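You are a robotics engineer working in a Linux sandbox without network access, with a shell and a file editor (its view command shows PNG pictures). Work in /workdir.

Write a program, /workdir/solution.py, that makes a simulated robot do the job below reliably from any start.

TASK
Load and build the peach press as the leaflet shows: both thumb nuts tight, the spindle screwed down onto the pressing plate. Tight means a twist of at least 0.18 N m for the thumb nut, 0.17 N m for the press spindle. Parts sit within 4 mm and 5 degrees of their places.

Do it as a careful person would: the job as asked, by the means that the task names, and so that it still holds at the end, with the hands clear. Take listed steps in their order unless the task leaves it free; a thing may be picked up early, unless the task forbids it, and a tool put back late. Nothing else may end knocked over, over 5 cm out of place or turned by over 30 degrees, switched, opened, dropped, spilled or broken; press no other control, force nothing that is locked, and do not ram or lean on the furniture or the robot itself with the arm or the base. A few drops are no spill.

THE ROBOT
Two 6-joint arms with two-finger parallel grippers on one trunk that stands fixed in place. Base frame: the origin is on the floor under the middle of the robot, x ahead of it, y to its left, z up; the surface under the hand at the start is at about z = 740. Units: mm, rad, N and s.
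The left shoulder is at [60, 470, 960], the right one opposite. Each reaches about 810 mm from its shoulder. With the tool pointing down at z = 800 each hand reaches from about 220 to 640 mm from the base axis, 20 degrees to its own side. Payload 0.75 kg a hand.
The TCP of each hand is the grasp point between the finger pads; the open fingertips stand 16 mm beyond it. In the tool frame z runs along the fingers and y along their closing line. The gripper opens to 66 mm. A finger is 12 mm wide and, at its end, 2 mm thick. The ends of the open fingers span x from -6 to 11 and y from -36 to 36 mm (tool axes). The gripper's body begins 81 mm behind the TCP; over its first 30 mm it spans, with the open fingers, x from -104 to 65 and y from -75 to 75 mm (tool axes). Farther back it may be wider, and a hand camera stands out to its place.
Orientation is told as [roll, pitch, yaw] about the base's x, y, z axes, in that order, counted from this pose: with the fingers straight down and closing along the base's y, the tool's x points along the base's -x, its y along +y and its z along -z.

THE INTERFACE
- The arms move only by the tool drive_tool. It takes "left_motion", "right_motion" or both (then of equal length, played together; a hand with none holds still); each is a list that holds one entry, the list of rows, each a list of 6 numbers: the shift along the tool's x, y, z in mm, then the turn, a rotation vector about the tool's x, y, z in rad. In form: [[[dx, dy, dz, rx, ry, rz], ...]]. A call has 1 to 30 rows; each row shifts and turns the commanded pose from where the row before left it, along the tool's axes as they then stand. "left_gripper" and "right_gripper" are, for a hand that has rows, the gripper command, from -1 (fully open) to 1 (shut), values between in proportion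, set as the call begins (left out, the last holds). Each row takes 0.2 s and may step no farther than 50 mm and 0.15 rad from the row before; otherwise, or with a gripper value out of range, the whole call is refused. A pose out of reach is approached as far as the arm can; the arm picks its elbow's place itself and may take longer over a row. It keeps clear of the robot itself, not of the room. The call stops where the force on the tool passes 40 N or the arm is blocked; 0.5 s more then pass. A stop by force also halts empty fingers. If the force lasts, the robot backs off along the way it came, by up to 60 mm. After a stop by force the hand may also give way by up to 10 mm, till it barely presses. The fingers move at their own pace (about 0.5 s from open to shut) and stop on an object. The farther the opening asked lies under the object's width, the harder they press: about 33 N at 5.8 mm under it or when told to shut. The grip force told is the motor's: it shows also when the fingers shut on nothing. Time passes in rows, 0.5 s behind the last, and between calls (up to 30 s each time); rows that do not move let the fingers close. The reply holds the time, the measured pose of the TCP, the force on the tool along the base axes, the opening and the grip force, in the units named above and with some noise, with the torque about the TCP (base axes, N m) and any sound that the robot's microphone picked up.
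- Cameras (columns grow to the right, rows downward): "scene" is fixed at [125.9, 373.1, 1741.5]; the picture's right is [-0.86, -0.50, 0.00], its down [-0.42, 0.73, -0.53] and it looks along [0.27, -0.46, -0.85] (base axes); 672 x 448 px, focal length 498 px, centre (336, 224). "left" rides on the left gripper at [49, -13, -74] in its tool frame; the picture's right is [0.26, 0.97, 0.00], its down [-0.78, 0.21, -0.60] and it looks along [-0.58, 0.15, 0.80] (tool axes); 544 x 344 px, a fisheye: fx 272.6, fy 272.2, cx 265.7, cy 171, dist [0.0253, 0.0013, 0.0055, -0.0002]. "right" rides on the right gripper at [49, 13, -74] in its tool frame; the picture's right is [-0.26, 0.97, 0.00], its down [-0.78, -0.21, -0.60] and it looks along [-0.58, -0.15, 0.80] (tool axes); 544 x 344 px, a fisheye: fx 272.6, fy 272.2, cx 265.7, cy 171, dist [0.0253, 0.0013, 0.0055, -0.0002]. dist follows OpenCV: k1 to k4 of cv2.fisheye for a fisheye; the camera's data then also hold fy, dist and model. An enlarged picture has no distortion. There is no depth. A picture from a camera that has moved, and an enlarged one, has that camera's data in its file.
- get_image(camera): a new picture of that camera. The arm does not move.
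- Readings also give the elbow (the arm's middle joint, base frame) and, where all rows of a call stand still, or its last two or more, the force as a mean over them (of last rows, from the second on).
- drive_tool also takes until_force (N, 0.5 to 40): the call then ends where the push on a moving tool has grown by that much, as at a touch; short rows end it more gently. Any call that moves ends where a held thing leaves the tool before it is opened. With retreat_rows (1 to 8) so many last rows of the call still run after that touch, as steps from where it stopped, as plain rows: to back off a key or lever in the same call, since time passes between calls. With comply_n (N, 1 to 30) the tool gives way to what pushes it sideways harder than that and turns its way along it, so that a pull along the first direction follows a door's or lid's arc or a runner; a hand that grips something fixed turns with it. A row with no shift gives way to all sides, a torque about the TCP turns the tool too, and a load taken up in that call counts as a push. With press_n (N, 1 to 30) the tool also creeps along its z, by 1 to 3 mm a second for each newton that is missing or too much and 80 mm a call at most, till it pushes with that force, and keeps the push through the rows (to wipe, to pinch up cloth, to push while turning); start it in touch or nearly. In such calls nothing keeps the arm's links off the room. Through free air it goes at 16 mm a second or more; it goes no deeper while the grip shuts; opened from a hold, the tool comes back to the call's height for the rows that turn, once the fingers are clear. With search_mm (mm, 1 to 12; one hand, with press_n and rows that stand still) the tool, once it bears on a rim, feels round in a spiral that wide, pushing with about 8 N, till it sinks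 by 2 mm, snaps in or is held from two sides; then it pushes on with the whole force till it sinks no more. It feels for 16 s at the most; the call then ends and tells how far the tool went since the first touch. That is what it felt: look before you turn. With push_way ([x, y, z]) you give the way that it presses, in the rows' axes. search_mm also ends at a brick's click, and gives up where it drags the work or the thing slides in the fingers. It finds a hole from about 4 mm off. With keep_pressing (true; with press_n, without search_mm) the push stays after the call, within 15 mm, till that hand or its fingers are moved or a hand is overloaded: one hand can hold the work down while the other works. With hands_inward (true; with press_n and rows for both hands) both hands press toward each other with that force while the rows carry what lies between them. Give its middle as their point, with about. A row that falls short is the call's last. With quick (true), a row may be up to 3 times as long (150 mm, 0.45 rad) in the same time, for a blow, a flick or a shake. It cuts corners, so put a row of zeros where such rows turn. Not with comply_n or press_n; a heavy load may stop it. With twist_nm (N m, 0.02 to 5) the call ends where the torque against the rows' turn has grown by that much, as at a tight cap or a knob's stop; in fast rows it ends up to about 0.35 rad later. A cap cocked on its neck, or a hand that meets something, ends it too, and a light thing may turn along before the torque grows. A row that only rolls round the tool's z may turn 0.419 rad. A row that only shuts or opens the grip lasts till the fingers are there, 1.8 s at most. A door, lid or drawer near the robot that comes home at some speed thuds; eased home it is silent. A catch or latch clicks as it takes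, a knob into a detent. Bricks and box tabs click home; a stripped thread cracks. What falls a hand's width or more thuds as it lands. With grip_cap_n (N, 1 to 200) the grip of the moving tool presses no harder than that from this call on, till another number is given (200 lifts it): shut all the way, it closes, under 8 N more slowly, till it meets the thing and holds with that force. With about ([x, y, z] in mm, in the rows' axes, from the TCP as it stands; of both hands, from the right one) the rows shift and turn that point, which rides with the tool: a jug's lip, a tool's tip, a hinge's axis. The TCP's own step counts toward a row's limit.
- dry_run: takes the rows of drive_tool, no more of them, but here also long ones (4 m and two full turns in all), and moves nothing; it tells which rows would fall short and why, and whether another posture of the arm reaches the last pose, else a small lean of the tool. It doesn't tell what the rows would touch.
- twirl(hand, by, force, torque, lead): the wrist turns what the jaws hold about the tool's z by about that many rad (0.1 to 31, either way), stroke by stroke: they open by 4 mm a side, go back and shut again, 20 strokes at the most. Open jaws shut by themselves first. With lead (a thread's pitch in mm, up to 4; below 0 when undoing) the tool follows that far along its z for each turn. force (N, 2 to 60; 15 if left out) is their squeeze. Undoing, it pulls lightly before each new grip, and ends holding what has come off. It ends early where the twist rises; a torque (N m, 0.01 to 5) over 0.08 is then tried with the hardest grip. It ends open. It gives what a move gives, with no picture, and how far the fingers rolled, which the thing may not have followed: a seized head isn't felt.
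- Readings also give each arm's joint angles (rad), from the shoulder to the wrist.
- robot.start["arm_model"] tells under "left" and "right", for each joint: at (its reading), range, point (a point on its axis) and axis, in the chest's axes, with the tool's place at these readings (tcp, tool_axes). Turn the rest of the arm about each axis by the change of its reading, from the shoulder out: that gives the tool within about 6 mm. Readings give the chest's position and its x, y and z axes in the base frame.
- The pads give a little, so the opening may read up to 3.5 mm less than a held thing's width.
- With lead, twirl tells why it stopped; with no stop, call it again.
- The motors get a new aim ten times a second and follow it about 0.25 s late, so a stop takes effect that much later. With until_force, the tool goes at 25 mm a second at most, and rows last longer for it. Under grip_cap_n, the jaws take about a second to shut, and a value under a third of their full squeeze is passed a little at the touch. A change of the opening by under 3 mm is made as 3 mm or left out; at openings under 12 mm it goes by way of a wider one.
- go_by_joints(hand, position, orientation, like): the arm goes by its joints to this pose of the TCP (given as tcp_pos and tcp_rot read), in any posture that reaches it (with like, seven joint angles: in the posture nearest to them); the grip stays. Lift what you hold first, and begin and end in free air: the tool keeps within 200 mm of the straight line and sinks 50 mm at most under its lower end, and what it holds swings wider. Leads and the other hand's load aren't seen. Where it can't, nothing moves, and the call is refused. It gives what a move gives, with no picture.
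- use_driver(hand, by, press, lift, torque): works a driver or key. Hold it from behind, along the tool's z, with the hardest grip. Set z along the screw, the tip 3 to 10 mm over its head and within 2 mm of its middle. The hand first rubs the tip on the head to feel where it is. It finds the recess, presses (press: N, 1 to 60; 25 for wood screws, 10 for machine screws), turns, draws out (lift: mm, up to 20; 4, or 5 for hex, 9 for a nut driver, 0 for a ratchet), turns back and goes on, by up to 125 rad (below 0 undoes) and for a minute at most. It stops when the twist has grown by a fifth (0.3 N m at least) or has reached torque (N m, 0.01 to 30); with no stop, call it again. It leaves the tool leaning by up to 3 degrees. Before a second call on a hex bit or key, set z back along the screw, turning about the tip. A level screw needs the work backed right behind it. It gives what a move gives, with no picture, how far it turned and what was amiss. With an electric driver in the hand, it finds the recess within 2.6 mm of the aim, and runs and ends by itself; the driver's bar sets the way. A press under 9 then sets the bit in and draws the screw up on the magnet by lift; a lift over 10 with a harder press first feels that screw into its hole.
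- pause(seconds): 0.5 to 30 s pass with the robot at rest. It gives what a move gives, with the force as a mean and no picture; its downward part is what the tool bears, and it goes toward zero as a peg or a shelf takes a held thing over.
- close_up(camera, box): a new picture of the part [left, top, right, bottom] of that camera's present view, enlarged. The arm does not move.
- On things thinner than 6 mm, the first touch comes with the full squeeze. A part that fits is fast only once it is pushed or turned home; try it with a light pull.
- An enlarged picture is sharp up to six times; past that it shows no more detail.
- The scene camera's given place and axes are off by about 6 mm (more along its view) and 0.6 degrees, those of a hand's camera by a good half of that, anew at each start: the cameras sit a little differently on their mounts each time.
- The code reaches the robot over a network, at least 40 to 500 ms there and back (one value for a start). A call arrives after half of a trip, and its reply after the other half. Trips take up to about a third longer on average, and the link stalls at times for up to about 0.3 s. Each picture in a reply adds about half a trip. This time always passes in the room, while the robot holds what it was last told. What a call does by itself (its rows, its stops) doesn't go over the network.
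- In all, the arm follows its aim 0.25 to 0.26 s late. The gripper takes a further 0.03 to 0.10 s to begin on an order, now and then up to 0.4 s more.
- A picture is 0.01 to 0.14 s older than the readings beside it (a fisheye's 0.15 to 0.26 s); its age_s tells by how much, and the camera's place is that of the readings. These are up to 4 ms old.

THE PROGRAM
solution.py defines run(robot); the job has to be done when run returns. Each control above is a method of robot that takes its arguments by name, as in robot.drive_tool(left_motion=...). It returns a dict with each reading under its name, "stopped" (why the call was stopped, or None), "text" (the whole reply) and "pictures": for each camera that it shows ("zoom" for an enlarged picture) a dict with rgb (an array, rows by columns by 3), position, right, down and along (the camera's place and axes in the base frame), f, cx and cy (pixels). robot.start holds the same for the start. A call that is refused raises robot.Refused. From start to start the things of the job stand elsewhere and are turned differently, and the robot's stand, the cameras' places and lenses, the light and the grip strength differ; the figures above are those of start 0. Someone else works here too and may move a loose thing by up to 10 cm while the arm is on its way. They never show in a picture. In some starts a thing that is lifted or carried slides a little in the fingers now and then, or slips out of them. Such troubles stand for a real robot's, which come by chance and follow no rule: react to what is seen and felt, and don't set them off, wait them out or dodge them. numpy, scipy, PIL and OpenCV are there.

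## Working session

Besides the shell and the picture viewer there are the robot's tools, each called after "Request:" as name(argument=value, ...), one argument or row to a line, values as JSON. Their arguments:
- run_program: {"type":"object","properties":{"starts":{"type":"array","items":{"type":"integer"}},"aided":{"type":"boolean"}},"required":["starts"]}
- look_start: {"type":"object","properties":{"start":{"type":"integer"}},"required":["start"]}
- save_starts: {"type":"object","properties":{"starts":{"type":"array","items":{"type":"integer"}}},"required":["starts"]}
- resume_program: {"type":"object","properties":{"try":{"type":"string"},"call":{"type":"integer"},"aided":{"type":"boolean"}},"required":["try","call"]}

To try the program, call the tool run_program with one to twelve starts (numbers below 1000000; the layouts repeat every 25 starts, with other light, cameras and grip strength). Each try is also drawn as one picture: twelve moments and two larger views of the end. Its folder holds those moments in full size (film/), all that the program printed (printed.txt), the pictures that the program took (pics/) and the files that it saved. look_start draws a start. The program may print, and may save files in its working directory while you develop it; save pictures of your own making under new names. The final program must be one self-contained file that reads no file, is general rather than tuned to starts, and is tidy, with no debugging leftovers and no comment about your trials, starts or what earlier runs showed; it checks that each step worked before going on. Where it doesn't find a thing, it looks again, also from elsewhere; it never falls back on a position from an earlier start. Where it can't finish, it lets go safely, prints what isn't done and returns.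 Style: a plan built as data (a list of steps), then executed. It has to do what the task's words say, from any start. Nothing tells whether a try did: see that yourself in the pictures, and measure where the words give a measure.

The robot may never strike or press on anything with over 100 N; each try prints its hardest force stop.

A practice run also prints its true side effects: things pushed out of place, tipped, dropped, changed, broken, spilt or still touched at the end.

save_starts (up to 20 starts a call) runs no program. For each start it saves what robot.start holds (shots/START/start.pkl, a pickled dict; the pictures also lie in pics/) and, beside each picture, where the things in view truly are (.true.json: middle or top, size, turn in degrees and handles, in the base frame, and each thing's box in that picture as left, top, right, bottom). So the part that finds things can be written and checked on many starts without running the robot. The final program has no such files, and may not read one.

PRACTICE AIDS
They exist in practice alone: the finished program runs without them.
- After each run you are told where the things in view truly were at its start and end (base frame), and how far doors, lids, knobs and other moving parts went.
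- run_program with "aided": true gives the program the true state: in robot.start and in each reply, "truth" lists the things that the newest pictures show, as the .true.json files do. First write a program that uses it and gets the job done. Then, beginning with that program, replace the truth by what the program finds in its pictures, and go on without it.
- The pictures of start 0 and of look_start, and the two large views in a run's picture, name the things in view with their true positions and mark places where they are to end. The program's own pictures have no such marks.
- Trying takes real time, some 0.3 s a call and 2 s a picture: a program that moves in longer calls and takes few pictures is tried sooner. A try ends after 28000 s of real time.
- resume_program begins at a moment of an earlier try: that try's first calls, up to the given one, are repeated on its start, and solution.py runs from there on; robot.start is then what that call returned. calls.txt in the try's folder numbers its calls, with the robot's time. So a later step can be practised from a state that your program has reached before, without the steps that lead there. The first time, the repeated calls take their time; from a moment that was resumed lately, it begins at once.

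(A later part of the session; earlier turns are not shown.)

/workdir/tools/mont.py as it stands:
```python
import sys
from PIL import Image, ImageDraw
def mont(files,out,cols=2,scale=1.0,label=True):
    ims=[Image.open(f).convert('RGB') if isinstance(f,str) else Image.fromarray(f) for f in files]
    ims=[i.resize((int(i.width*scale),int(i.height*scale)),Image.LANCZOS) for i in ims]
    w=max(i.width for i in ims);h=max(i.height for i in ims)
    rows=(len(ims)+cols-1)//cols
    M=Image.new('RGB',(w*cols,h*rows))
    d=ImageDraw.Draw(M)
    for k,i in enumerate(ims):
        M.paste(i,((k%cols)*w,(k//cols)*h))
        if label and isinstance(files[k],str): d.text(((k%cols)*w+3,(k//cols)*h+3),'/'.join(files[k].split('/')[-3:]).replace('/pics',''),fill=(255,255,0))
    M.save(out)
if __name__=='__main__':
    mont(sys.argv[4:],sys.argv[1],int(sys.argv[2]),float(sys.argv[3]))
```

Request:
run_program(
  starts=[1,2,3,4,5,6,7,8,9,10],
  aided=true,
)

```text
start 1: the program ran to its end; ended at 98 s after 62 calls; force stops 0; side effects: none; picture: runs/043_start1/film.png
truly, at the start (base frame, mm): press base middle [546.0, -41.0, 811.0], turned -94.0 degrees; juice pan middle [359.0, 92.0, 753.0], turned 58.0 degrees; drain plate middle [542.0, 218.0, 764.0], turned -96.0 degrees; press sleeve middle [383.0, 446.0, 773.0], turned -23.0 degrees; peach ring middle [325.0, -266.0, 752.0], turned -106.0 degrees; divider plate middle [551.0, 302.0, 762.0], turned -96.0 degrees; peach ring middle [303.0, -339.0, 752.0], turned -106.0 degrees; pressing plate middle [532.0, 133.0, 779.0], turned -96.0 degrees; cross bar middle [407.0, -239.0, 748.0], turned 136.0 degrees; thumb nut middle [663.0, -116.0, 748.0], turned 118.0 degrees; thumb nut middle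 [640.0, -299.0, 748.0], turned -99.0 degrees; press spindle middle [566.0, -496.0, 756.0], turned 87.0 degrees; fruit dish middle [314.0, -302.0, 744.0], turned -106.0 degrees; spindle rest middle [557.0, -310.0, 760.0], turned -90.0 degrees; plate board middle [542.0, 218.0, 750.0], turned -96.0 degrees
truly, at the end (base frame, mm): press base middle [546.0, -41.0, 811.0], turned -94.0 degrees; juice pan middle [359.0, 92.0, 753.0], turned 58.0 degrees; drain plate middle [542.0, 218.0, 764.0], turned -96.0 degrees; press sleeve middle [383.0, 446.0, 773.0], turned -23.0 degrees; peach ring middle [325.0, -266.0, 752.0], turned -106.0 degrees; divider plate middle [551.0, 302.0, 762.0], turned -96.0 degrees; peach ring middle [303.0, -339.0, 752.0], turned -106.0 degrees; pressing plate middle [532.0, 133.0, 779.0], turned -96.0 degrees; cross bar middle [407.0, -239.0, 748.0], turned 136.0 degrees; thumb nut middle [663.0, -116.0, 748.0], turned 118.0 degrees; thumb nut middle [640.0, -299.0, 748.0], turned -99.0 degrees; press spindle middle [566.0, -496.0, 756.0], turned 87.0 degrees; fruit dish middle [314.0, -302.0, 744.0], turned -106.0 degrees
FAILED 0 Trouble('the right arm was stopped on its way')

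start 2: the program ran to its end; ended at 503 s after 297 calls; force stops 0; side effects: pp drain is still touched; picture: runs/043_start2/film.png
truly, at the start (base frame, mm): press base middle [379.0, -16.0, 811.0], turned 135.0 degrees; juice pan middle [249.0, 397.0, 753.0], turned -165.0 degrees; drain plate middle [566.0, 297.0, 764.0], turned -66.0 degrees; press sleeve middle [402.0, 361.0, 773.0], turned -64.0 degrees; peach ring middle [301.0, -212.0, 752.0], turned -106.0 degrees; divider plate middle [531.0, 374.0, 762.0], turned -66.0 degrees; peach ring middle [280.0, -285.0, 752.0], turned -106.0 degrees; pressing plate middle [601.0, 219.0, 779.0], turned -66.0 degrees; cross bar middle [564.0, -2.0, 748.0], turned 69.0 degrees; thumb nut middle [395.0, -460.0, 748.0], turned 73.0 degrees; thumb nut middle [596.0, -243.0, 748.0], turned 31.0 degrees; press spindle middle [423.0, -357.0, 756.0], turned 98.0 degrees; spindle rest middle [507.0, -310.0, 760.0], turned -90.0 degrees; fruit dish middle [291.0, -249.0, 744.0], turned -106.0 degrees; plate board middle [566.0, 297.0, 750.0], turned -66.0 degrees
truly, at the end (base frame, mm): press base middle [364.0, -20.0, 811.0], turned 141.0 degrees; juice pan middle [364.0, -19.0, 765.0], turned -116.0 degrees; drain plate middle [362.0, -19.0, 786.0], turned -104.0 degrees; press sleeve middle [402.0, 361.0, 773.0], turned -64.0 degrees; peach ring middle [301.0, -212.0, 752.0], turned -106.0 degrees; divider plate middle [531.0, 374.0, 762.0], turned -66.0 degrees; peach ring middle [280.0, -285.0, 752.0], turned -106.0 degrees; pressing plate middle [601.0, 219.0, 779.0], turned -66.0 degrees; cross bar middle [564.0, -2.0, 748.0], turned 69.0 degrees; thumb nut middle [395.0, -460.0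, 748.0], turned 73.0 degrees; thumb nut middle [596.0, -243.0, 748.0], turned 31.0 degrees; press spindle middle [423.0, -357.0, 756.0], turned 98.0 degrees; fruit dish middle [291.0, -249.0, 744.0], turned -106.0 degrees; spindle rest middle [507.0, -310.0, 760.0], turned -90.0 degrees; plate board middle [566.0, 297.0, 750.0], turned -66.0 degrees; leaflet middle [775.0, -67.0, 873.0], turned -90.0 degrees
FAILED 3 Trouble('the drain plate does not go into its place')

start 3: the program ran to its end; ended at 914 s after 668 calls; force stops 0; side effects: none; picture: runs/043_start3/film.png
truly, at the start (base frame, mm): press base middle [375.0, -105.0, 811.0], turned -73.0 degrees; juice pan middle [347.0, 135.0, 753.0], turned -53.0 degrees; drain plate middle [541.0, 257.0, 764.0], turned -106.0 degrees; press sleeve middle [328.0, 329.0, 773.0], turned 61.0 degrees; peach ring middle [260.0, -309.0, 752.0], turned -57.0 degrees; divider plate middle [565.0, 339.0, 762.0], turned -106.0 degrees; peach ring middle [302.0, -373.0, 752.0], turned -57.0 degrees; pressing plate middle [517.0, 176.0, 779.0], turned -106.0 degrees; cross bar middle [584.0, -100.0, 748.0], turned -83.0 degrees; thumb nut middle [669.0, -239.0, 748.0], turned -50.0 degrees; thumb nut middle [238.0, -40.0, 748.0], turned 82.0 degrees; press spindle middle [449.0, -286.0, 756.0], turned 102.0 degrees; spindle rest middle [507.0, -360.0, 760.0], turned -90.0 degrees; fruit dish middle [281.0, -341.0, 744.0], turned -57.0 degrees
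truly, at the end (base frame, mm): press base middle [390.0, -83.0, 811.0], turned -84.0 degrees; juice pan middle [390.0, -84.0, 765.0], turned -139.0 degrees; drain plate middle [389.0, -83.0, 760.0], turned 155.0 degrees; press sleeve middle [389.0, -83.0, 789.0], turned -116.0 degrees; peach ring middle [389.0, -84.0, 772.0], turned -4.0 degrees; divider plate middle [390.0, -82.0, 782.0], turned 139.0 degrees; peach ring middle [390.0, -82.0, 793.0], turned 23.0 degrees; pressing plate middle [390.0, -82.0, 820.0], turned -75.0 degrees; cross bar middle [391.0, -83.0, 863.0], turned -84.0 degrees; thumb nut middle [669.0, -239.0, 748.0], turned -50.0 degrees; thumb nut middle [382.0, -6.0, 879.0], turned 63.0 degrees; press spindle middle [449.0, -286.0, 756.0], turned 102.0 degrees; fruit dish middle [281.0, -341.0, 744.0], turned -57.0 degrees; plate board middle [541.0, 257.0, 750.0], turned -106.0 degrees; leaflet middle [740.0, 46.0, 873.0], turned -93.0 degrees; spindle rest middle [507.0, -360.0, 760.0], turned -90.0 degrees
FAILED 10 Slipped('the first thumb nut is not between the fingers')

start 4: the program ran to its end; ended at 444 s after 223 calls; force stops 3, the hardest at 51 N; side effects: pp drain is still touched; pp base is still touched; picture: runs/043_start4/film.png
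truly, at the start (base frame, mm): press base middle [467.0, -108.0, 811.0], turned 178.0 degrees; juice pan middle [307.0, 330.0, 753.0], turned 11.0 degrees; drain plate middle [493.0, 275.0, 764.0], turned -72.0 degrees; press sleeve middle [358.0, 85.0, 773.0], turned -165.0 degrees; peach ring middle [277.0, -364.0, 752.0], turned -96.0 degrees; divider plate middle [467.0, 356.0, 762.0], turned -72.0 degrees; peach ring middle [269.0, -440.0, 752.0], turned -96.0 degrees; pressing plate middle [520.0, 194.0, 779.0], turned -72.0 degrees; cross bar middle [605.0, -364.0, 763.0], turned -123.0 degrees; thumb nut middle [265.0, -232.0, 748.0], turned -10.0 degrees; thumb nut middle [449.0, -355.0, 748.0], turned -141.0 degrees; press spindle middle [398.0, -516.0, 756.0], turned -175.0 degrees; plate board middle [493.0, 275.0, 750.0], turned -72.0 degrees; fruit dish middle [273.0, -402.0, 744.0], turned -96.0 degrees; spindle rest middle [581.0, -361.0, 760.0], turned -73.0 degrees; leaflet middle [745.0, 15.0, 873.0], turned -94.0 degrees
truly, at the end (base frame, mm): press base middle [373.0, -111.0, 811.0], turned -176.0 degrees; juice pan middle [373.0, -111.0, 765.0], turned 120.0 degrees; drain plate middle [373.0, -108.0, 800.0], turned -41.0 degrees; press sleeve middle [358.0, 85.0, 773.0], turned -165.0 degrees; peach ring middle [277.0, -364.0, 752.0], turned -96.0 degrees; divider plate middle [467.0, 356.0, 762.0], turned -72.0 degrees; peach ring middle [269.0, -440.0, 752.0], turned -96.0 degrees; pressing plate middle [520.0, 194.0, 779.0], turned -72.0 degrees; cross bar middle [605.0, -364.0, 763.0], turned -123.0 degrees; thumb nut middle [265.0, -232.0, 748.0], turned -10.0 degrees; thumb nut middle [449.0, -355.0, 748.0], turned -141.0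 degrees; press spindle middle [398.0, -516.0, 756.0], turned -175.0 degrees; fruit dish middle [273.0, -402.0, 744.0], turned -96.0 degrees; spindle rest middle [581.0, -361.0, 760.0], turned -73.0 degrees; leaflet middle [745.0, 15.0, 873.0], turned -94.0 degrees; plate board middle [493.0, 275.0, 750.0], turned -72.0 degrees
FAILED 3 Trouble('the left arm was stopped on its way')

start 5: the program ran to its end; ended at 127 s after 77 calls; force stops 0; side effects: none; picture: runs/043_start5/film.png
truly, at the start (base frame, mm): press base middle [355.0, -33.0, 811.0], turned 40.0 degrees; juice pan middle [307.0, 171.0, 753.0], turned -99.0 degrees; drain plate middle [503.0, 281.0, 764.0], turned -99.0 degrees; press sleeve middle [326.0, 341.0, 773.0], turned -24.0 degrees; peach ring middle [318.0, -326.0, 752.0], turned -125.0 degrees; divider plate middle [516.0, 365.0, 762.0], turned -99.0 degrees; peach ring middle [275.0, -389.0, 752.0], turned -125.0 degrees; pressing plate middle [489.0, 197.0, 779.0], turned -99.0 degrees; cross bar middle [420.0, -260.0, 748.0], turned -96.0 degrees; thumb nut middle [418.0, -408.0, 748.0], turned 101.0 degrees; thumb nut middle [561.0, -22.0, 748.0], turned 170.0 degrees; press spindle middle [657.0, -333.0, 756.0], turned 176.0 degrees; spindle rest middle [507.0, -310.0, 760.0], turned -90.0 degrees; fruit dish middle [296.0, -358.0, 744.0], turned -125.0 degrees; plate board middle [503.0, 281.0, 750.0], turned -99.0 degrees; leaflet middle [713.0, 75.0, 873.0], turned -91.0 degrees
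truly, at the end (base frame, mm): press base middle [355.0, -33.0, 811.0], turned 40.0 degrees; juice pan middle [307.0, 171.0, 753.0], turned -99.0 degrees; drain plate middle [503.0, 281.0, 764.0], turned -99.0 degrees; press sleeve middle [326.0, 341.0, 773.0], turned -24.0 degrees; peach ring middle [318.0, -326.0, 752.0], turned -125.0 degrees; divider plate middle [516.0, 365.0, 762.0], turned -99.0 degrees; peach ring middle [275.0, -389.0, 752.0], turned -125.0 degrees; pressing plate middle [489.0, 197.0, 779.0], turned -99.0 degrees; cross bar middle [420.0, -260.0, 748.0], turned -96.0 degrees; thumb nut middle [418.0, -408.0, 748.0], turned 101.0 degrees; thumb nut middle [561.0, -22.0, 748.0], turned 170.0 degrees; press spindle middle [657.0, -333.0, 756.0], turned 176.0 degrees; fruit dish middle [296.0, -358.0, 744.0], turned -125.0 degrees; plate board middle [503.0, 281.0, 750.0], turned -99.0 degrees; spindle rest middle [507.0, -310.0, 760.0], turned -90.0 degrees
FAILED 0 Trouble('the right arm was stopped on its way')

start 6: the program ran to its end; ended at 145 s after 80 calls; force stops 0; side effects: none; picture: runs/043_start6/film.png
truly, at the start (base frame, mm): press base middle [511.0, 11.0, 811.0], turned 83.0 degrees; juice pan middle [417.0, 200.0, 753.0], turned -80.0 degrees; drain plate middle [574.0, 281.0, 764.0], turned -107.0 degrees; press sleeve middle [421.0, 443.0, 773.0], turned 161.0 degrees; peach ring middle [314.0, -225.0, 752.0], turned -84.0 degrees; divider plate middle [599.0, 362.0, 762.0], turned -107.0 degrees; peach ring middle [322.0, -300.0, 752.0], turned -84.0 degrees; pressing plate middle [548.0, 200.0, 779.0], turned -107.0 degrees; cross bar middle [501.0, -279.0, 752.0], turned 124.0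 degrees; thumb nut middle [740.0, -402.0, 748.0], turned 16.0 degrees; thumb nut middle [446.0, -476.0, 748.0], turned 153.0 degrees; press spindle middle [358.0, -404.0, 756.0], turned 178.0 degrees; fruit dish middle [318.0, -263.0, 744.0], turned -84.0 degrees; plate board middle [574.0, 281.0, 750.0], turned -107.0 degrees; spindle rest middle [563.0, -351.0, 760.0], turned -92.0 degrees
truly, at the end (base frame, mm): press base middle [511.0, 11.0, 811.0], turned 83.0 degrees; juice pan middle [417.0, 200.0, 753.0], turned -80.0 degrees; drain plate middle [574.0, 281.0, 764.0], turned -107.0 degrees; press sleeve middle [421.0, 443.0, 773.0], turned 161.0 degrees; peach ring middle [314.0, -225.0, 752.0], turned -84.0 degrees; divider plate middle [599.0, 362.0, 762.0], turned -107.0 degrees; peach ring middle [322.0, -300.0, 752.0], turned -84.0 degrees; pressing plate middle [548.0, 200.0, 779.0], turned -107.0 degrees; cross bar middle [501.0, -279.0, 752.0], turned 124.0 degrees; thumb nut middle [740.0, -402.0, 748.0], turned 16.0 degrees; thumb nut middle [446.0, -476.0, 748.0], turned 153.0 degrees; press spindle middle [358.0, -404.0, 756.0], turned 178.0 degrees; fruit dish middle [318.0, -263.0, 744.0], turned -84.0 degrees; plate board middle [574.0, 281.0, 750.0], turned -107.0 degrees
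FAILED 0 Trouble('the right arm was stopped on its way')

start 7: the program ran to its end; ended at 154 s after 73 calls; force stops 0; side effects: none; picture: runs/043_start7/film.png
truly, at the start (base frame, mm): press base middle [437.0, -96.0, 811.0], turned 173.0 degrees; juice pan middle [399.0, 158.0, 753.0], turned 126.0 degrees; drain plate middle [617.0, 167.0, 764.0], turned -68.0 degrees; press sleeve middle [420.0, 294.0, 773.0], turned 109.0 degrees; peach ring middle [461.0, -254.0, 752.0], turned -89.0 degrees; divider plate middle [585.0, 246.0, 762.0], turned -68.0 degrees; peach ring middle [461.0, -330.0, 752.0], turned -89.0 degrees; pressing plate middle [649.0, 88.0, 779.0], turned -68.0 degrees; cross bar middle [701.0, -293.0, 748.0], turned 83.0 degrees; thumb nut middle [347.0, -264.0, 748.0], turned 49.0 degrees; thumb nut middle [740.0, -420.0, 748.0], turned -82.0 degrees; press spindle middle [572.0, -459.0, 756.0], turned 95.0 degrees; fruit dish middle [461.0, -292.0, 744.0], turned -89.0 degrees; spindle rest middle [605.0, -344.0, 760.0], turned -82.0 degrees
truly, at the end (base frame, mm): press base middle [437.0, -96.0, 811.0], turned 173.0 degrees; juice pan middle [399.0, 158.0, 753.0], turned 126.0 degrees; drain plate middle [617.0, 167.0, 764.0], turned -68.0 degrees; press sleeve middle [420.0, 294.0, 773.0], turned 109.0 degrees; peach ring middle [461.0, -254.0, 752.0], turned -89.0 degrees; divider plate middle [585.0, 246.0, 762.0], turned -68.0 degrees; peach ring middle [461.0, -330.0, 752.0], turned -89.0 degrees; pressing plate middle [649.0, 88.0, 779.0], turned -68.0 degrees; cross bar middle [701.0, -293.0, 748.0], turned 83.0 degrees; thumb nut middle [347.0, -264.0, 748.0], turned 49.0 degrees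; thumb nut middle [740.0, -420.0, 748.0], turned -82.0 degrees; press spindle middle [572.0, -459.0, 756.0], turned 95.0 degrees; fruit dish middle [461.0, -292.0, 744.0], turned -89.0 degrees
FAILED 0 Trouble('the right arm was stopped on its way')

start 8: the program ran to its end; ended at 121 s after 75 calls; force stops 0; side effects: none; picture: runs/043_start8/film.png
truly, at the start (base frame, mm): press base middle [542.0, 21.0, 811.0], turned 72.0 degrees; juice pan middle [358.0, 231.0, 753.0], turned 175.0 degrees; drain plate middle [589.0, 329.0, 764.0], turned -94.0 degrees; press sleeve middle [480.0, 259.0, 773.0], turned -32.0 degrees; peach ring middle [342.0, -294.0, 752.0], turned -87.0 degrees; divider plate middle [595.0, 414.0, 762.0], turned -94.0 degrees; peach ring middle [346.0, -370.0, 752.0], turned -87.0 degrees; pressing plate middle [583.0, 245.0, 779.0], turned -94.0 degrees; cross bar middle [390.0, -34.0, 748.0], turned 103.0 degrees; thumb nut middle [339.0, -173.0, 748.0], turned 25.0 degrees; thumb nut middle [536.0, -410.0, 748.0], turned -137.0 degrees; press spindle middle [493.0, -172.0, 756.0], turned 165.0 degrees; fruit dish middle [344.0, -332.0, 744.0], turned -87.0 degrees
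truly, at the end (base frame, mm): press base middle [542.0, 21.0, 811.0], turned 72.0 degrees; juice pan middle [358.0, 231.0, 753.0], turned 175.0 degrees; drain plate middle [589.0, 329.0, 764.0], turned -94.0 degrees; press sleeve middle [480.0, 259.0, 773.0], turned -32.0 degrees; peach ring middle [342.0, -294.0, 752.0], turned -87.0 degrees; divider plate middle [595.0, 414.0, 762.0], turned -94.0 degrees; peach ring middle [346.0, -370.0, 752.0], turned -87.0 degrees; pressing plate middle [583.0, 245.0, 779.0], turned -94.0 degrees; cross bar middle [390.0, -34.0, 748.0], turned 103.0 degrees; thumb nut middle [339.0, -173.0, 748.0], turned 25.0 degrees; thumb nut middle [536.0, -410.0, 748.0], turned -137.0 degrees; press spindle middle [493.0, -172.0, 756.0], turned 165.0 degrees; fruit dish middle [344.0, -332.0, 744.0], turned -87.0 degrees; plate board middle [589.0, 329.0, 750.0], turned -94.0 degrees
FAILED 0 Trouble('the right arm was stopped on its way')

start 9: the program ran to its end; ended at 1406 s after 954 calls; force stops 0; side effects: none; picture: runs/043_start9/film.png
truly, at the start (base frame, mm): press base middle [314.0, -12.0, 811.0], turned -1.0 degrees; juice pan middle [405.0, 147.0, 753.0], turned 8.0 degrees; drain plate middle [580.0, 222.0, 764.0], turned -93.0 degrees; press sleeve middle [454.0, 312.0, 773.0], turned -27.0 degrees; peach ring middle [272.0, -304.0, 752.0], turned -90.0 degrees; divider plate middle [584.0, 307.0, 762.0], turned -93.0 degrees; peach ring middle [272.0, -380.0, 752.0], turned -90.0 degrees; pressing plate middle [575.0, 137.0, 779.0], turned -93.0 degrees; cross bar middle [582.0, -521.0, 748.0], turned -93.0 degrees; thumb nut middle [554.0, -114.0, 748.0], turned -108.0 degrees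; thumb nut middle [290.0, -161.0, 748.0], turned -47.0 degrees; press spindle middle [405.0, -243.0, 756.0], turned -124.0 degrees; spindle rest middle [507.0, -360.0, 760.0], turned -90.0 degrees; fruit dish middle [272.0, -342.0, 744.0], turned -90.0 degrees; plate board middle [580.0, 222.0, 750.0], turned -93.0 degrees; leaflet middle [746.0, -60.0, 873.0], turned -90.0 degrees
truly, at the end (base frame, mm): press base middle [303.0, -42.0, 811.0], turned -13.0 degrees; juice pan middle [303.0, -41.0, 765.0], turned 15.0 degrees; drain plate middle [303.0, -41.0, 760.0], turned -120.0 degrees; press sleeve middle [303.0, -40.0, 789.0], turned -69.0 degrees; peach ring middle [303.0, -41.0, 793.0], turned 3.0 degrees; divider plate middle [302.0, -39.0, 782.0], turned -135.0 degrees; pressing plate middle [304.0, -41.0, 820.0], turned -135.0 degrees; cross bar middle [302.0, -41.0, 863.0], turned -13.0 degrees; thumb nut middle [379.0, -59.0, 879.0], turned -115.0 degrees; thumb nut middle [227.0, -24.0, 879.0], turned -11.0 degrees; press spindle middle [302.0, -41.0, 879.0], turned 164.0 degrees; spindle rest middle [507.0, -360.0, 760.0], turned -90.0 degrees; fruit dish middle [272.0, -342.0, 744.0], turned -90.0 degrees

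start 10: the program ran to its end; ended at 715 s after 396 calls; force stops 1, the hardest at 40 N; side effects: pp bar is still touched; picture: runs/043_start10/film.png
truly, at the start (base frame, mm): press base middle [329.0, -138.0, 811.0], turned -143.0 degrees; juice pan middle [280.0, 102.0, 753.0], turned 177.0 degrees; drain plate middle [502.0, 264.0, 764.0], turned -106.0 degrees; press sleeve middle [278.0, 243.0, 773.0], turned -175.0 degrees; peach ring middle [296.0, -369.0, 752.0], turned -88.0 degrees; divider plate middle [525.0, 346.0, 762.0], turned -106.0 degrees; peach ring middle [298.0, -445.0, 752.0], turned -88.0 degrees; pressing plate middle [478.0, 182.0, 779.0], turned -106.0 degrees; cross bar middle [606.0, -96.0, 748.0], turned 119.0 degrees; thumb nut middle [506.0, -306.0, 748.0], turned 48.0 degrees; thumb nut middle [414.0, -308.0, 748.0], turned 8.0 degrees; press spindle middle [605.0, -366.0, 758.0], turned 52.0 degrees; fruit dish middle [297.0, -407.0, 744.0], turned -88.0 degrees; spindle rest middle [600.0, -315.0, 760.0], turned -79.0 degrees; plate board middle [502.0, 264.0, 750.0], turned -106.0 degrees; leaflet middle [781.0, -60.0, 873.0], turned -90.0 degrees
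truly, at the end (base frame, mm): press base middle [329.0, -138.0, 811.0], turned -143.0 degrees; juice pan middle [329.0, -137.0, 765.0], turned 178.0 degrees; drain plate middle [329.0, -137.0, 760.0], turned 7.0 degrees; press sleeve middle [328.0, -137.0, 789.0], turned 38.0 degrees; divider plate middle [329.0, -138.0, 782.0], turned -9.0 degrees; pressing plate middle [328.0, -137.0, 820.0], turned 172.0 degrees; cross bar middle [599.0, -86.0, 758.0], turned 120.0 degrees; thumb nut middle [506.0, -306.0, 748.0], turned 48.0 degrees; thumb nut middle [414.0, -308.0, 748.0], turned 8.0 degrees; press spindle middle [605.0, -366.0, 758.0], turned 52.0 degrees; leaflet middle [781.0, -60.0, 873.0], turned -90.0 degrees; plate board middle [502.0, 264.0, 750.0], turned -106.0 degrees; spindle rest middle [600.0, -315.0, 760.0], turned -79.0 degrees; fruit dish middle [297.0, -407.0, 744.0], turned -88.0 degrees
FAILED 9 Trouble('the left arm was stopped on its way')
```

```bash
cd /workdir; for s in 1 5 6 7 8; do echo "-- $s"; grep '!!' runs/043_start$s/log.txt | cut -c1-330; done; for s in 2 3 4 9 10; do echo "-- $s"; grep '!!\|>>' runs/043_start$s/log.txt | cut -c1-170 | head -24; done
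```

```text
-- 1
[62 98s 84] !! drive_tool ['the right upper arm leant on something, up to 47 N', 'hardest press of base, trunk or arm so far: 46 N', 'stops so far: 1', 'stopped in row 8 (right hand): the arm was blocked (upper arm on something outside); the commanded pose is now the measured one']
-- 5
[77 127s 106] !! drive_tool ['the right upper arm leant on something, up to 38 N', 'hardest press of base, trunk or arm so far: 38 N', 'stops so far: 1', 'stopped in row 6 (right hand): the arm was blocked (upper arm on something outside); the commanded pose is now the measured one']
-- 6
[80 144s 119] !! drive_tool ['the right upper arm leant on something, up to 42 N', 'hardest press of base, trunk or arm so far: 40 N', 'stops so far: 1', 'stopped in row 13 (right hand): the arm was blocked (upper arm on something outside); the commanded pose is now the measured one']
-- 7
[73 154s 126] !! drive_tool ['the right upper arm leant on something, up to 46 N', 'hardest press of base, trunk or arm so far: 45 N', 'stops so far: 1', 'stopped in row 6 (right hand): the arm was blocked (upper arm on something outside); the commanded pose is now the measured one']
-- 8
[75 121s 102] !! drive_tool ['the right upper arm leant on something, up to 71 N', 'hardest press of base, trunk or arm so far: 67 N', 'stops so far: 1', 'stopped in row 8 (right hand): the arm was blocked (upper arm on something outside); the commanded pose is now the measured one']
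-- 2
[96 213s 328] !! drive_tool ["left hand out of reach, approached as far as the arm can: row 8 (row 8: the arm would meet the robot's body; short by 3.0 mm and 0.0 rad)", 
[97 214s 329] !! drive_tool ["left hand out of reach, approached as far as the arm can: row 2 (row 2: the arm would meet the robot's body; short by 4.0 mm and 0.0 rad)"]
[98 216s 329] !! drive_tool ["left hand out of reach, approached as far as the arm can: row 1 (row 1: the arm would meet the robot's body; short by 8.0 mm and 0.017 rad)"
[99 217s 330] !! drive_tool ["left hand out of reach, approached as far as the arm can: row 1 (row 1: the arm would meet the robot's body; short by 8.0 mm and 0.017 rad)"
[100 218s 331] !! drive_tool ["left hand out of reach, approached as far as the arm can: row 1 (row 1: the arm would meet the robot's body; short by 8.0 mm and 0.017 rad)
[101 219s 331] !! drive_tool ["left hand out of reach, approached as far as the arm can: row 1 (row 1: the arm would meet the robot's body; short by 8.0 mm and 0.017 rad)
[104 223s 334] !! drive_tool ["left hand out of reach, approached as far as the arm can: row 1 (row 1: the arm would meet the robot's body; short by 7.0 mm and 0.0 rad)"]
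[196 364s 432] >> drain plate: it does not go down, trying again
[215 390s 454] >> drain plate: it does not go down, trying again
[236 419s 479] >> drain plate: it does not go down, trying again
[260 451s 508] >> drain plate: it does not go down, trying again
[279 477s 536] >> drain plate: it does not go down, trying again
[296 500s 558] >> drain plate: it does not go down, trying again
-- 3
[622 866s 1115] !! drive_tool ['stopped in row 10 (right hand): the torque grew by the amount asked; the commanded pose is now the measured one']
-- 4
[94 216s 322] !! drive_tool ['the right wrist leant on something, up to 5 N', 'stopped in row 10 (right hand): the held thing left the tool; the commanded pose is now the
[95 218s 323] !! drive_tool ["right hand out of reach, approached as far as the arm can: row 6 (row 6: the arm would meet the robot's body; short by 8.0 mm and 0.0 rad)",
[96 219s 324] !! drive_tool ["right hand out of reach, approached as far as the arm can: row 1 (row 1: the arm would meet the robot's body; short by 8.0 mm and 0.0 rad)"]
[97 220s 324] !! drive_tool ["right hand out of reach, approached as far as the arm can: row 1 (row 1: the arm would meet the robot's body; short by 8.0 mm and 0.0 rad)"]
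[98 221s 325] !! drive_tool ["right hand out of reach, approached as far as the arm can: row 1 (row 1: the arm would meet the robot's body; short by 9.0 mm and 0.0 rad)"]
[99 223s 326] !! drive_tool ["right hand out of reach, approached as far as the arm can: row 1 (row 1: the arm would meet the robot's body; short by 8.0 mm and 0.0 rad)"]
[117 259s 349] !! drive_tool ['stopped in row 13 (right hand): the held thing left the tool; the commanded pose is now the measured one']
[138 297s 371] !! drive_tool ["right hand out of reach, approached as far as the arm can: row 5 (row 5: the arm would meet the robot's body; short by 4.0 mm and 0.0 rad)"
[139 299s 372] !! drive_tool ["right hand out of reach, approached as far as the arm can: row 1 (row 1: the arm would meet the robot's body; short by 8.0 mm and 0.0 rad)"
[140 300s 373] !! drive_tool ["right hand out of reach, approached as far as the arm can: row 1 (row 1: the arm would meet the robot's body; short by 8.0 mm and 0.0 rad)"
[141 301s 374] !! drive_tool ["right hand out of reach, approached as far as the arm can: row 1 (row 1: the arm would meet the robot's body; short by 8.0 mm and 0.0 rad)"
[142 302s 375] !! drive_tool ["right hand out of reach, approached as far as the arm can: row 1 (row 1: the arm would meet the robot's body; short by 8.0 mm and 0.0 rad)"
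[143 303s 376] !! drive_tool ["right hand out of reach, approached as far as the arm can: row 1 (row 1: the arm would meet the robot's body; short by 9.0 mm and 0.0 rad)"
[213 424s 458] !! drive_tool ['stops so far: 1, the hardest at 49 N', 'stopped in row 4 (left hand): the force on the tool passed its limit at 49 N (the readings are from
[218 432s 466] !! drive_tool ['stops so far: 2, the hardest at 51 N', 'stopped in row 4 (left hand): the force on the tool passed its limit at 51 N (the readings are from
[218 432s 466] >> drain plate: it does not go down, trying again
[223 444s 477] !! drive_tool ['stops so far: 3, the hardest at 51 N', 'stopped in row 10 (left hand): the force on the tool passed its limit at 45 N (the readings are fro
-- 9
[559 825s 1076] !! drive_tool ['stopped in row 10 (right hand): the torque grew by the amount asked; the commanded pose is now the measured one']
[585 853s 1116] >> first thumb nut: 0.29 N m, -1.1 mm over its seat
[701 1049s 1456] !! drive_tool ['stopped in row 6 (left hand): the torque grew by the amount asked; the commanded pose is now the measured one']
[721 1071s 1481] >> second thumb nut: 0.29 N m, 0.6 mm over its seat
[759 1117s 1535] >> press spindle: it does not sit well, taking it up again
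[880 1321s 1881] !! drive_tool ['stopped in row 7 (right hand): the torque grew by the amount asked; the commanded pose is now the measured one']
[927 1374s 1998] !! drive_tool ['stopped in row 9 (right hand): the torque grew by the amount asked; the commanded pose is now the measured one']
[953 1400s 2037] >> press spindle: 0.27 N m, -1.6 mm over its seat
-- 10
[396 714s 703] !! drive_tool ['stops so far: 1, the hardest at 40 N', 'stopped in row 4 (left hand): the force on the tool passed its limit at 40 N (the readings are from
```

```bash
cd /workdir && python tools/mont.py tmp/m.png 3 0.62 $(for s in 1 5 6 7 8; do ls runs/043_start$s/film/* | tail -1; done) 2>&1 | tail -1; ls runs/043_start8/film | tail -4; grep -h '!!' runs/043_start2/log.txt | head -1 | cut -c1-700;  sed -n '/== 1 /,/== 2 /p' runs/043_start2/log.txt | grep -v '!!' | cut -c1-150 | head -12; sed -n '/== 1 /,/== 2 /p' runs/043_start4/log.txt | grep -v '!!' | cut -c1-150 | grep "grip\|pull" | head -12
```

```text
08_97s.png
09_103s.png
10_115s.png
11_121s.png
[96 213s 328] !! drive_tool ["left hand out of reach, approached as far as the arm can: row 8 (row 8: the arm would meet the robot's body; short by 3.0 mm and 0.0 rad)", 'stopped in row 9 (left hand): the held thing left the tool; the commanded pose is now the measured one']
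[86 165s 303] == 1 bring the base within reach
[89 201s 320]   find_base BASE e0.73 p0.88 s0.83 moved [0.3 0.5 0.3] [ 0.1  0.1 -0.1] truth [ 4.3 -1.1  0.8]
[91 205s 322]     pull True [315.8  33.  800.5] [316.3  34.6 802. ] F [-2.6  7.4  3.6] 43.9
[94 208s 324]     settle True 3 [-0.5 -0.4  1.6] [-0.3  0.2 -1.6] F [ 0.2 -6.1 -0.2]
[95 210s 325]   grip left 15.5 20.9 tilt 52 q [-1.31, 0.81, 1.51, 1.02, 1.16, -2.2]
[96 213s 328]     pull False [279.4  15.8 789. ] [241.9  -6.5 792.6] F [ 1.1  0.9 -0.1] 0.0
[97 214s 329]     pull False [279.1  12.8 792.8] [238.9  -9.3 792.6] F [ 2.7 11.4 -0.1] 0.0
[98 216s 329]     pull False [278.9  12.4 793.1] [234.8 -10.2 792.6] F [ 3.4 11.   0.4] 0.0
[99 217s 330]     pull False [279.   12.  793.2] [231.2 -11.9 792.6] F [ 3.5  9.4 -0.1] 0.0
[100 218s 331]     pull False [279.   11.8 793.3] [227.5 -13.4 792.6] F [ 3.3  9.8 -0.3] 0.0
[101 219s 331]     pull False [279.   11.6 793.4] [223.8 -15.  792.6] F [ 3.6  8.8 -0.1] 0.0
[111 237s 343] == 2 juice pan into the base
[90 209s 317]     pull True [375.2 -95.5 795.4] [376.2 -93.6 799.7] F [-0.7  3.1  2.7] 43.9
[93 213s 320]   grip right 15.7 25.0 tilt 62 q [1.19, 0.91, 1.42, -1.1, 1.37, 2.35]
[94 216s 322]     pull False [313.6 -99.2 789.9] [240.8 -91.2 792.6] F [-0.4 -0.7  0.3] 0.0
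[95 218s 323]     pull False [291.5 -94.9 802.1] [236.9 -90.2 792.6] F [13.6  5.1 -6.3] 0.0
[96 219s 324]     pull False [291.4 -94.9 802.2] [232.9 -90.5 792.6] F [14.4  4.9 -5.1] 0.0
[97 220s 324]     pull False [291.3 -94.9 802.4] [228.9 -90.2 792.6] F [13.9  4.7 -5.8] 0.0
[98 221s 325]     pull False [291.4 -94.8 802.6] [224.9 -89.8 792.6] F [13.7 11.  -4.6] 0.0
[99 223s 326]     pull False [291.5 -94.8 802.5] [220.9 -89.6 792.6] F [15.6 11.  -6.2] 0.0
[113 252s 344]     pull True [352.4 -98.  801.2] [ 353.3 -102.6  802. ] F [ 1.9  6.4 -0.3] 43.9
[116 255s 346]   grip right 15.9 25.1 tilt 52 q [1.17, 0.89, 1.34, -0.82, 1.46, 2.35]
[117 259s 349]     pull False [277.8 -97.5 796.1] [241.7 -89.7 794.5] F [-0.7 -3.   1.4] 0.0
[118 261s 350]     pull True [247.9 -86.6 799.7] [237.9 -88.2 794.5] F [ 4.7 -6.2  6. ] 0.0
```

View /workdir/tmp/m.png

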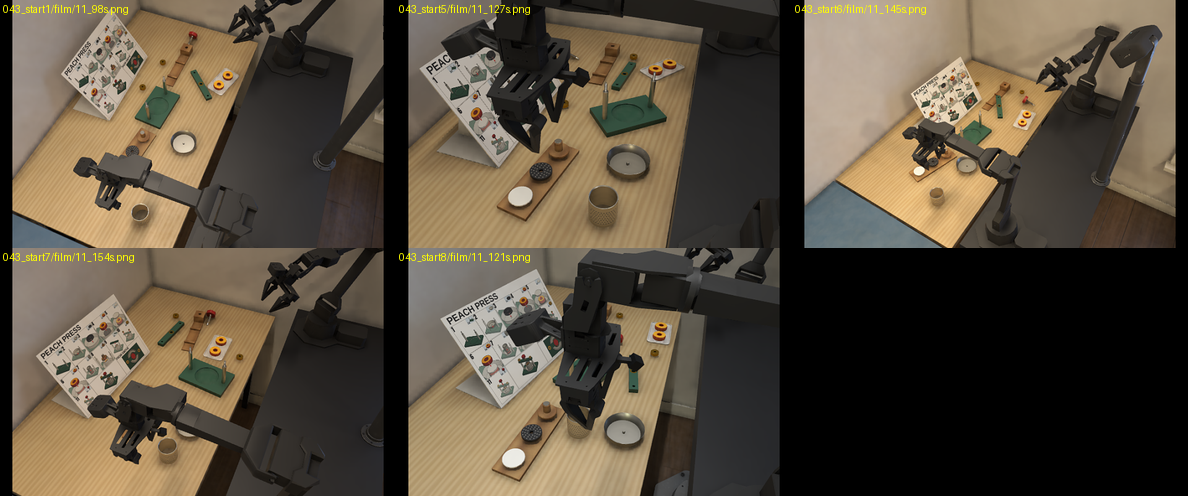

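```bash
cd /workdir && sed -n '/== 3 /,$p' runs/043_start2/log.txt | cut -c1-150 | sed -n '1,22p'; echo; sed -n '/== 3 /,$p' runs/043_start4/log.txt | cut -c1-250 | head -16; echo; sed -n '/== 9 /,$p' runs/043_start10/log.txt | cut -c1-250 | head -9; echo;  sed -n '/== 10 /,$p' runs/043_start3/log.txt | cut -c1-150 | grep -v settle | tail -22 | head -14; ls runs/043_start2/ov* | tail -3; ls runs/043_start4/ov* | tail -3; ls runs/043_start3/ov* | tail -3
```

```text
[147 296s 385] == 3 drain plate onto the pin
[151 303s 389]   ~ look base(364,-20,811,141,0) pan(364,-19,765,-116,0)
[151 303s 390]   recheck DRAIN e0.84 p0.99 s1.00 moved [ 1.8 -0.3  0.3] [-0.  0.  0.] truth [ 7.1 -1.7  0.1]
[156 310s 393]     settle True 3 [-0.3  0.1  0.3] [-0.  -0.5  0.3] F [ 9.1 -3.8 -0.1]
[160 315s 395]     settle False 4 [ 1.5 -0.3  1.9] [-0.5 -1.   0.2] F [ 8.  -3.4  0.2]
[166 322s 398]     settle False 6 [-0.2  0.4 -0.7] [-0.  -0.8  0.4] F [ 8.3 -2.3 -0.5]
[167 324s 400]   grip left 54.0 21.5 tilt 1 q [-0.31, 0.88, 1.15, -0.04, 1.14, -0.07]
[174 336s 409]   ~ look drain(363,-20,791,-104,1)
[174 336s 410]   measure_load DRAIN e0.73 p0.95 s0.82 moved [-0.1  0.4 -0.2] [ 0.1 -0.1  0. ] truth [ 5.6 -0.6 -0.4]
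[174 336s 410]   measure PRESS e0.64 p0.38 s0.26 moved [ 0.9  0.  -0.3] [-0.1 -0.6 -0.4] truth [ 5.  -1.   0.2]
[187 353s 422]     settle False 12 [-1.   2.  -0.1] [-0.   0.  -0.1] F [-7.8 12.   0. ]
[190 356s 424]     settle False 3 [ 1.2 -1.7  0.6] [-1.3 -0.7 -0.1] F [  8.9 -15.    3.1]
[193 361s 429]     settle False 3 [ 1.5 -2.4  3.8] [-1.1 -0.6  0.1] F [ 3.  -4.7  2.5]
[196 364s 432]     settle False 3 [ 1.2 -0.8  4. ] [-1.  -0.6 -0.4] F [ 5.1 -7.9  5.1]
[196 364s 432] >> drain plate: it does not go down, trying again
[202 374s 440]   ~ look drain(363,-20,790,-105,0)
[202 374s 440]   measure_load DRAIN e0.74 p0.88 s0.82 moved [ 0.1 -0.  -0.1] [ 0.1 -0.4 -0. ] truth [ 5.3 -0.8 -0.5]
[202 374s 440]   measure PRESS e0.66 p0.31 s0.26 moved [-0.2  0.4 -0.1] [-0.2 -0.5 -0. ] truth [ 4.8 -1.4  0.4]
[206 379s 444]     settle True 3 [-0.1  0.   0.8] [-0.5 -0.3  0. ] F [ 5.5 -9.7  0.4]
[209 383s 447]     settle False 3 [ 1.1 -0.7  0.4] [-0.9 -0.8 -0. ] F [ 3.9 -6.1  1.9]
[212 387s 451]     settle False 3 [ 0.6 -1.1  4. ] [-0.6 -0.4 -0.1] F [-4.   5.2  1. ]
[215 390s 454]     settle False 3 [ 1.9 -3.   2.6] [-1.6 -0.8 -0.3] F [ 14.1 -20.8   4.8]

[186 377s 424] == 3 drain plate onto the pin
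[190 385s 428]   ~ look base(373,-111,811,-176,0) pan(373,-111,765,120,0)
[190 385s 429]   recheck DRAIN e0.85 p1.00 s1.00 moved [ 0.7 -0.2 -0.1] [ 0. -0. -0.] truth [-1.7  3.6 -0.3]
[197 395s 433]     settle False 5 [0.9 0.3 1. ] [ 0.2 -0.9  0.7] F [ 1.7  0.  -0.1]
[199 398s 434]     settle True 2 [ 0.4 -0.4  0.7] [-0.1 -0.2  0.7] F [ 1.   0.8 -1.1]
[203 403s 436]     settle True 4 [ 0.4  0.  -0.3] [ 0.5 -0.6  0.2] F [ 3.1 -0.6 -0.6]
[204 405s 438]   grip left 53.6 24.9 tilt 23 q [-0.26, 0.64, 1.7, -0.58, 0.76, 1.74]
[209 416s 449]   ~ look drain(374,-113,802,-53,1)
[209 416s 449]   measure_load DRAIN e0.87 p0.80 s0.77 moved [0.2 0.  0.6] [ 0.9 -0.  -0. ] truth [ 0.5  2.1 -0.9]
[209 416s 450]   measure PRESS e0.66 p0.62 s0.36 moved [0.2 0.3 0.5] [-0.1 -0.1 -0.4] truth [0.9 2.3 1. ]
[213 424s 458] !! drive_tool ['stops so far: 1, the hardest at 49 N', 'stopped in row 4 (left hand): the force on the tool passed its limit at 49 N (the readings are from after the stop); the commanded pose is now the measured one']
[213 424s 458]     settle False 3 [ 2.3 -8.8 33.5] [-2.6 -1.3 -1.4] F [-5.  10.6 -1.1]
[216 429s 463]     settle False 3 [  2.5 -11.3  36.5] [-3.3 -1.5 -2. ] F [-3.9 12.3 26. ]
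[218 432s 466] !! drive_tool ['stops so far: 2, the hardest at 51 N', 'stopped in row 4 (left hand): the force on the tool passed its limit at 51 N (the readings are from after the stop); the commanded pose is now the measured one']
[218 432s 466]     settle False 2 [  2.1 -10.3  36.7] [-3.3 -1.2 -1.5] F [-6.4  9.9  0. ]
[218 432s 466] >> drain plate: it does not go down, trying again

[374 675s 675] == 9 cross bar onto the studs
[380 688s 685]   recheck BAR e0.82 p1.00 s1.00 moved [ 0.3 -0.1 -0.4] [ 0.5 -0.2 -0. ] truth [-10.2   7.2  -0.4]
[386 697s 690]     settle True 4 [ 0.6 -0.2  2. ] [0.  0.  0.2] F [ 2.5 -2.6  0.5]
[389 702s 693]     settle True 3 [-0.7 -0.2  0.7] [-0.6 -0.1  0.2] F [-0.6 -0.9  1. ]
[392 707s 696]     settle True 3 [-0.3  0.2  0.5] [-0.4 -0.5  0. ] F [-11.4  10.3   4.3]
[393 709s 697]   grip left 31.5 33.6 tilt 45 q [-0.77, 1.16, 0.81, -0.1, 0.34, 0.33]
[396 714s 703] !! drive_tool ['stops so far: 1, the hardest at 40 N', 'stopped in row 4 (left hand): the force on the tool passed its limit at 40 N (the readings are from after the stop); the commanded pose is now the measured one']
[396 714s 703] ^^^^^^^^^^^^^^^^^^^
  File "solution.py", line 1753, in careful

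[615 848s 1050]   measure NUT e0.80 p0.27 s1.00 moved [-0.2  0.1 -0.1] [-0.1  0.1 -0. ] truth [ 2.3 -1.6 -0.1]
[619 854s 1065]   grip right 27.7 6.2 tilt 0 q [0.97, 0.69, 1.09, 0.02, 1.39, -2.8]
[622 866s 1115] !! drive_tool ['stopped in row 10 (right hand): the torque grew by the amount asked; the commanded pose is now the measured one']
[625 871s 1131]   stroke True left -0.1 [-1.5 -1.2 -0.5]
[628 874s 1134]   measure NUT e0.05 p0.00 s1.00 moved [ 1.4  0.1 -3.9] [-0.3  0.3  0. ] 
[636 880s 1138]   grip right 0.0 21.0 tilt 1 q [0.97, 0.67, 1.12, 0.03, 1.35, -2.66]
[661 901s 1150]   tighten 0.03 31 left -0.1
[667 913s 1156]   grip right 0.0 7.8 tilt 0 q [0.97, 0.68, 1.1, 0.03, 1.37, -2.42]
[668 914s 1157] 82, in run
    log('==',i,title);action(job,**details);pickle.dump(state(job,i+1),open(f'state{i+1}.pkl','wb'))
                      ~~~~~~^^^^^^^^^^^^^^^
  File "solution.py", line 1827, in fit_part
    twist = screwing.run()
  File "solution.py", line 1695, in run
runs/043_start2/ov0242.jpg
runs/043_start2/ov0267.jpg
runs/043_start2/ov0285.jpg
runs/043_start4/ov0186.jpg
runs/043_start4/ov0190.jpg
runs/043_start4/ov0209.jpg
runs/043_start3/ov0605.jpg
runs/043_start3/ov0615.jpg
runs/043_start3/ov0628.jpg
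```

```bash
cd /workdir && python tools/mont.py tmp/m.png 3 0.7 runs/043_start3/ov0615.jpg runs/043_start3/ov0628.jpg runs/043_start2/ov0174.jpg runs/043_start4/ov0209.jpg $(ls runs/043_start4/film/* | tail -1) $(ls runs/043_start10/film/* | tail -1) 2>&1 | tail -1; sed -n '622,628p' runs/043_start3/calls.txt
```

```text
622 866.3 s drive_tool
623 867.1 s drive_tool
624 867.9 s go_by_joints
625 871.3 s drive_tool
626 872.4 s pause
627 873.5 s pause
628 873.5 s close_up
```

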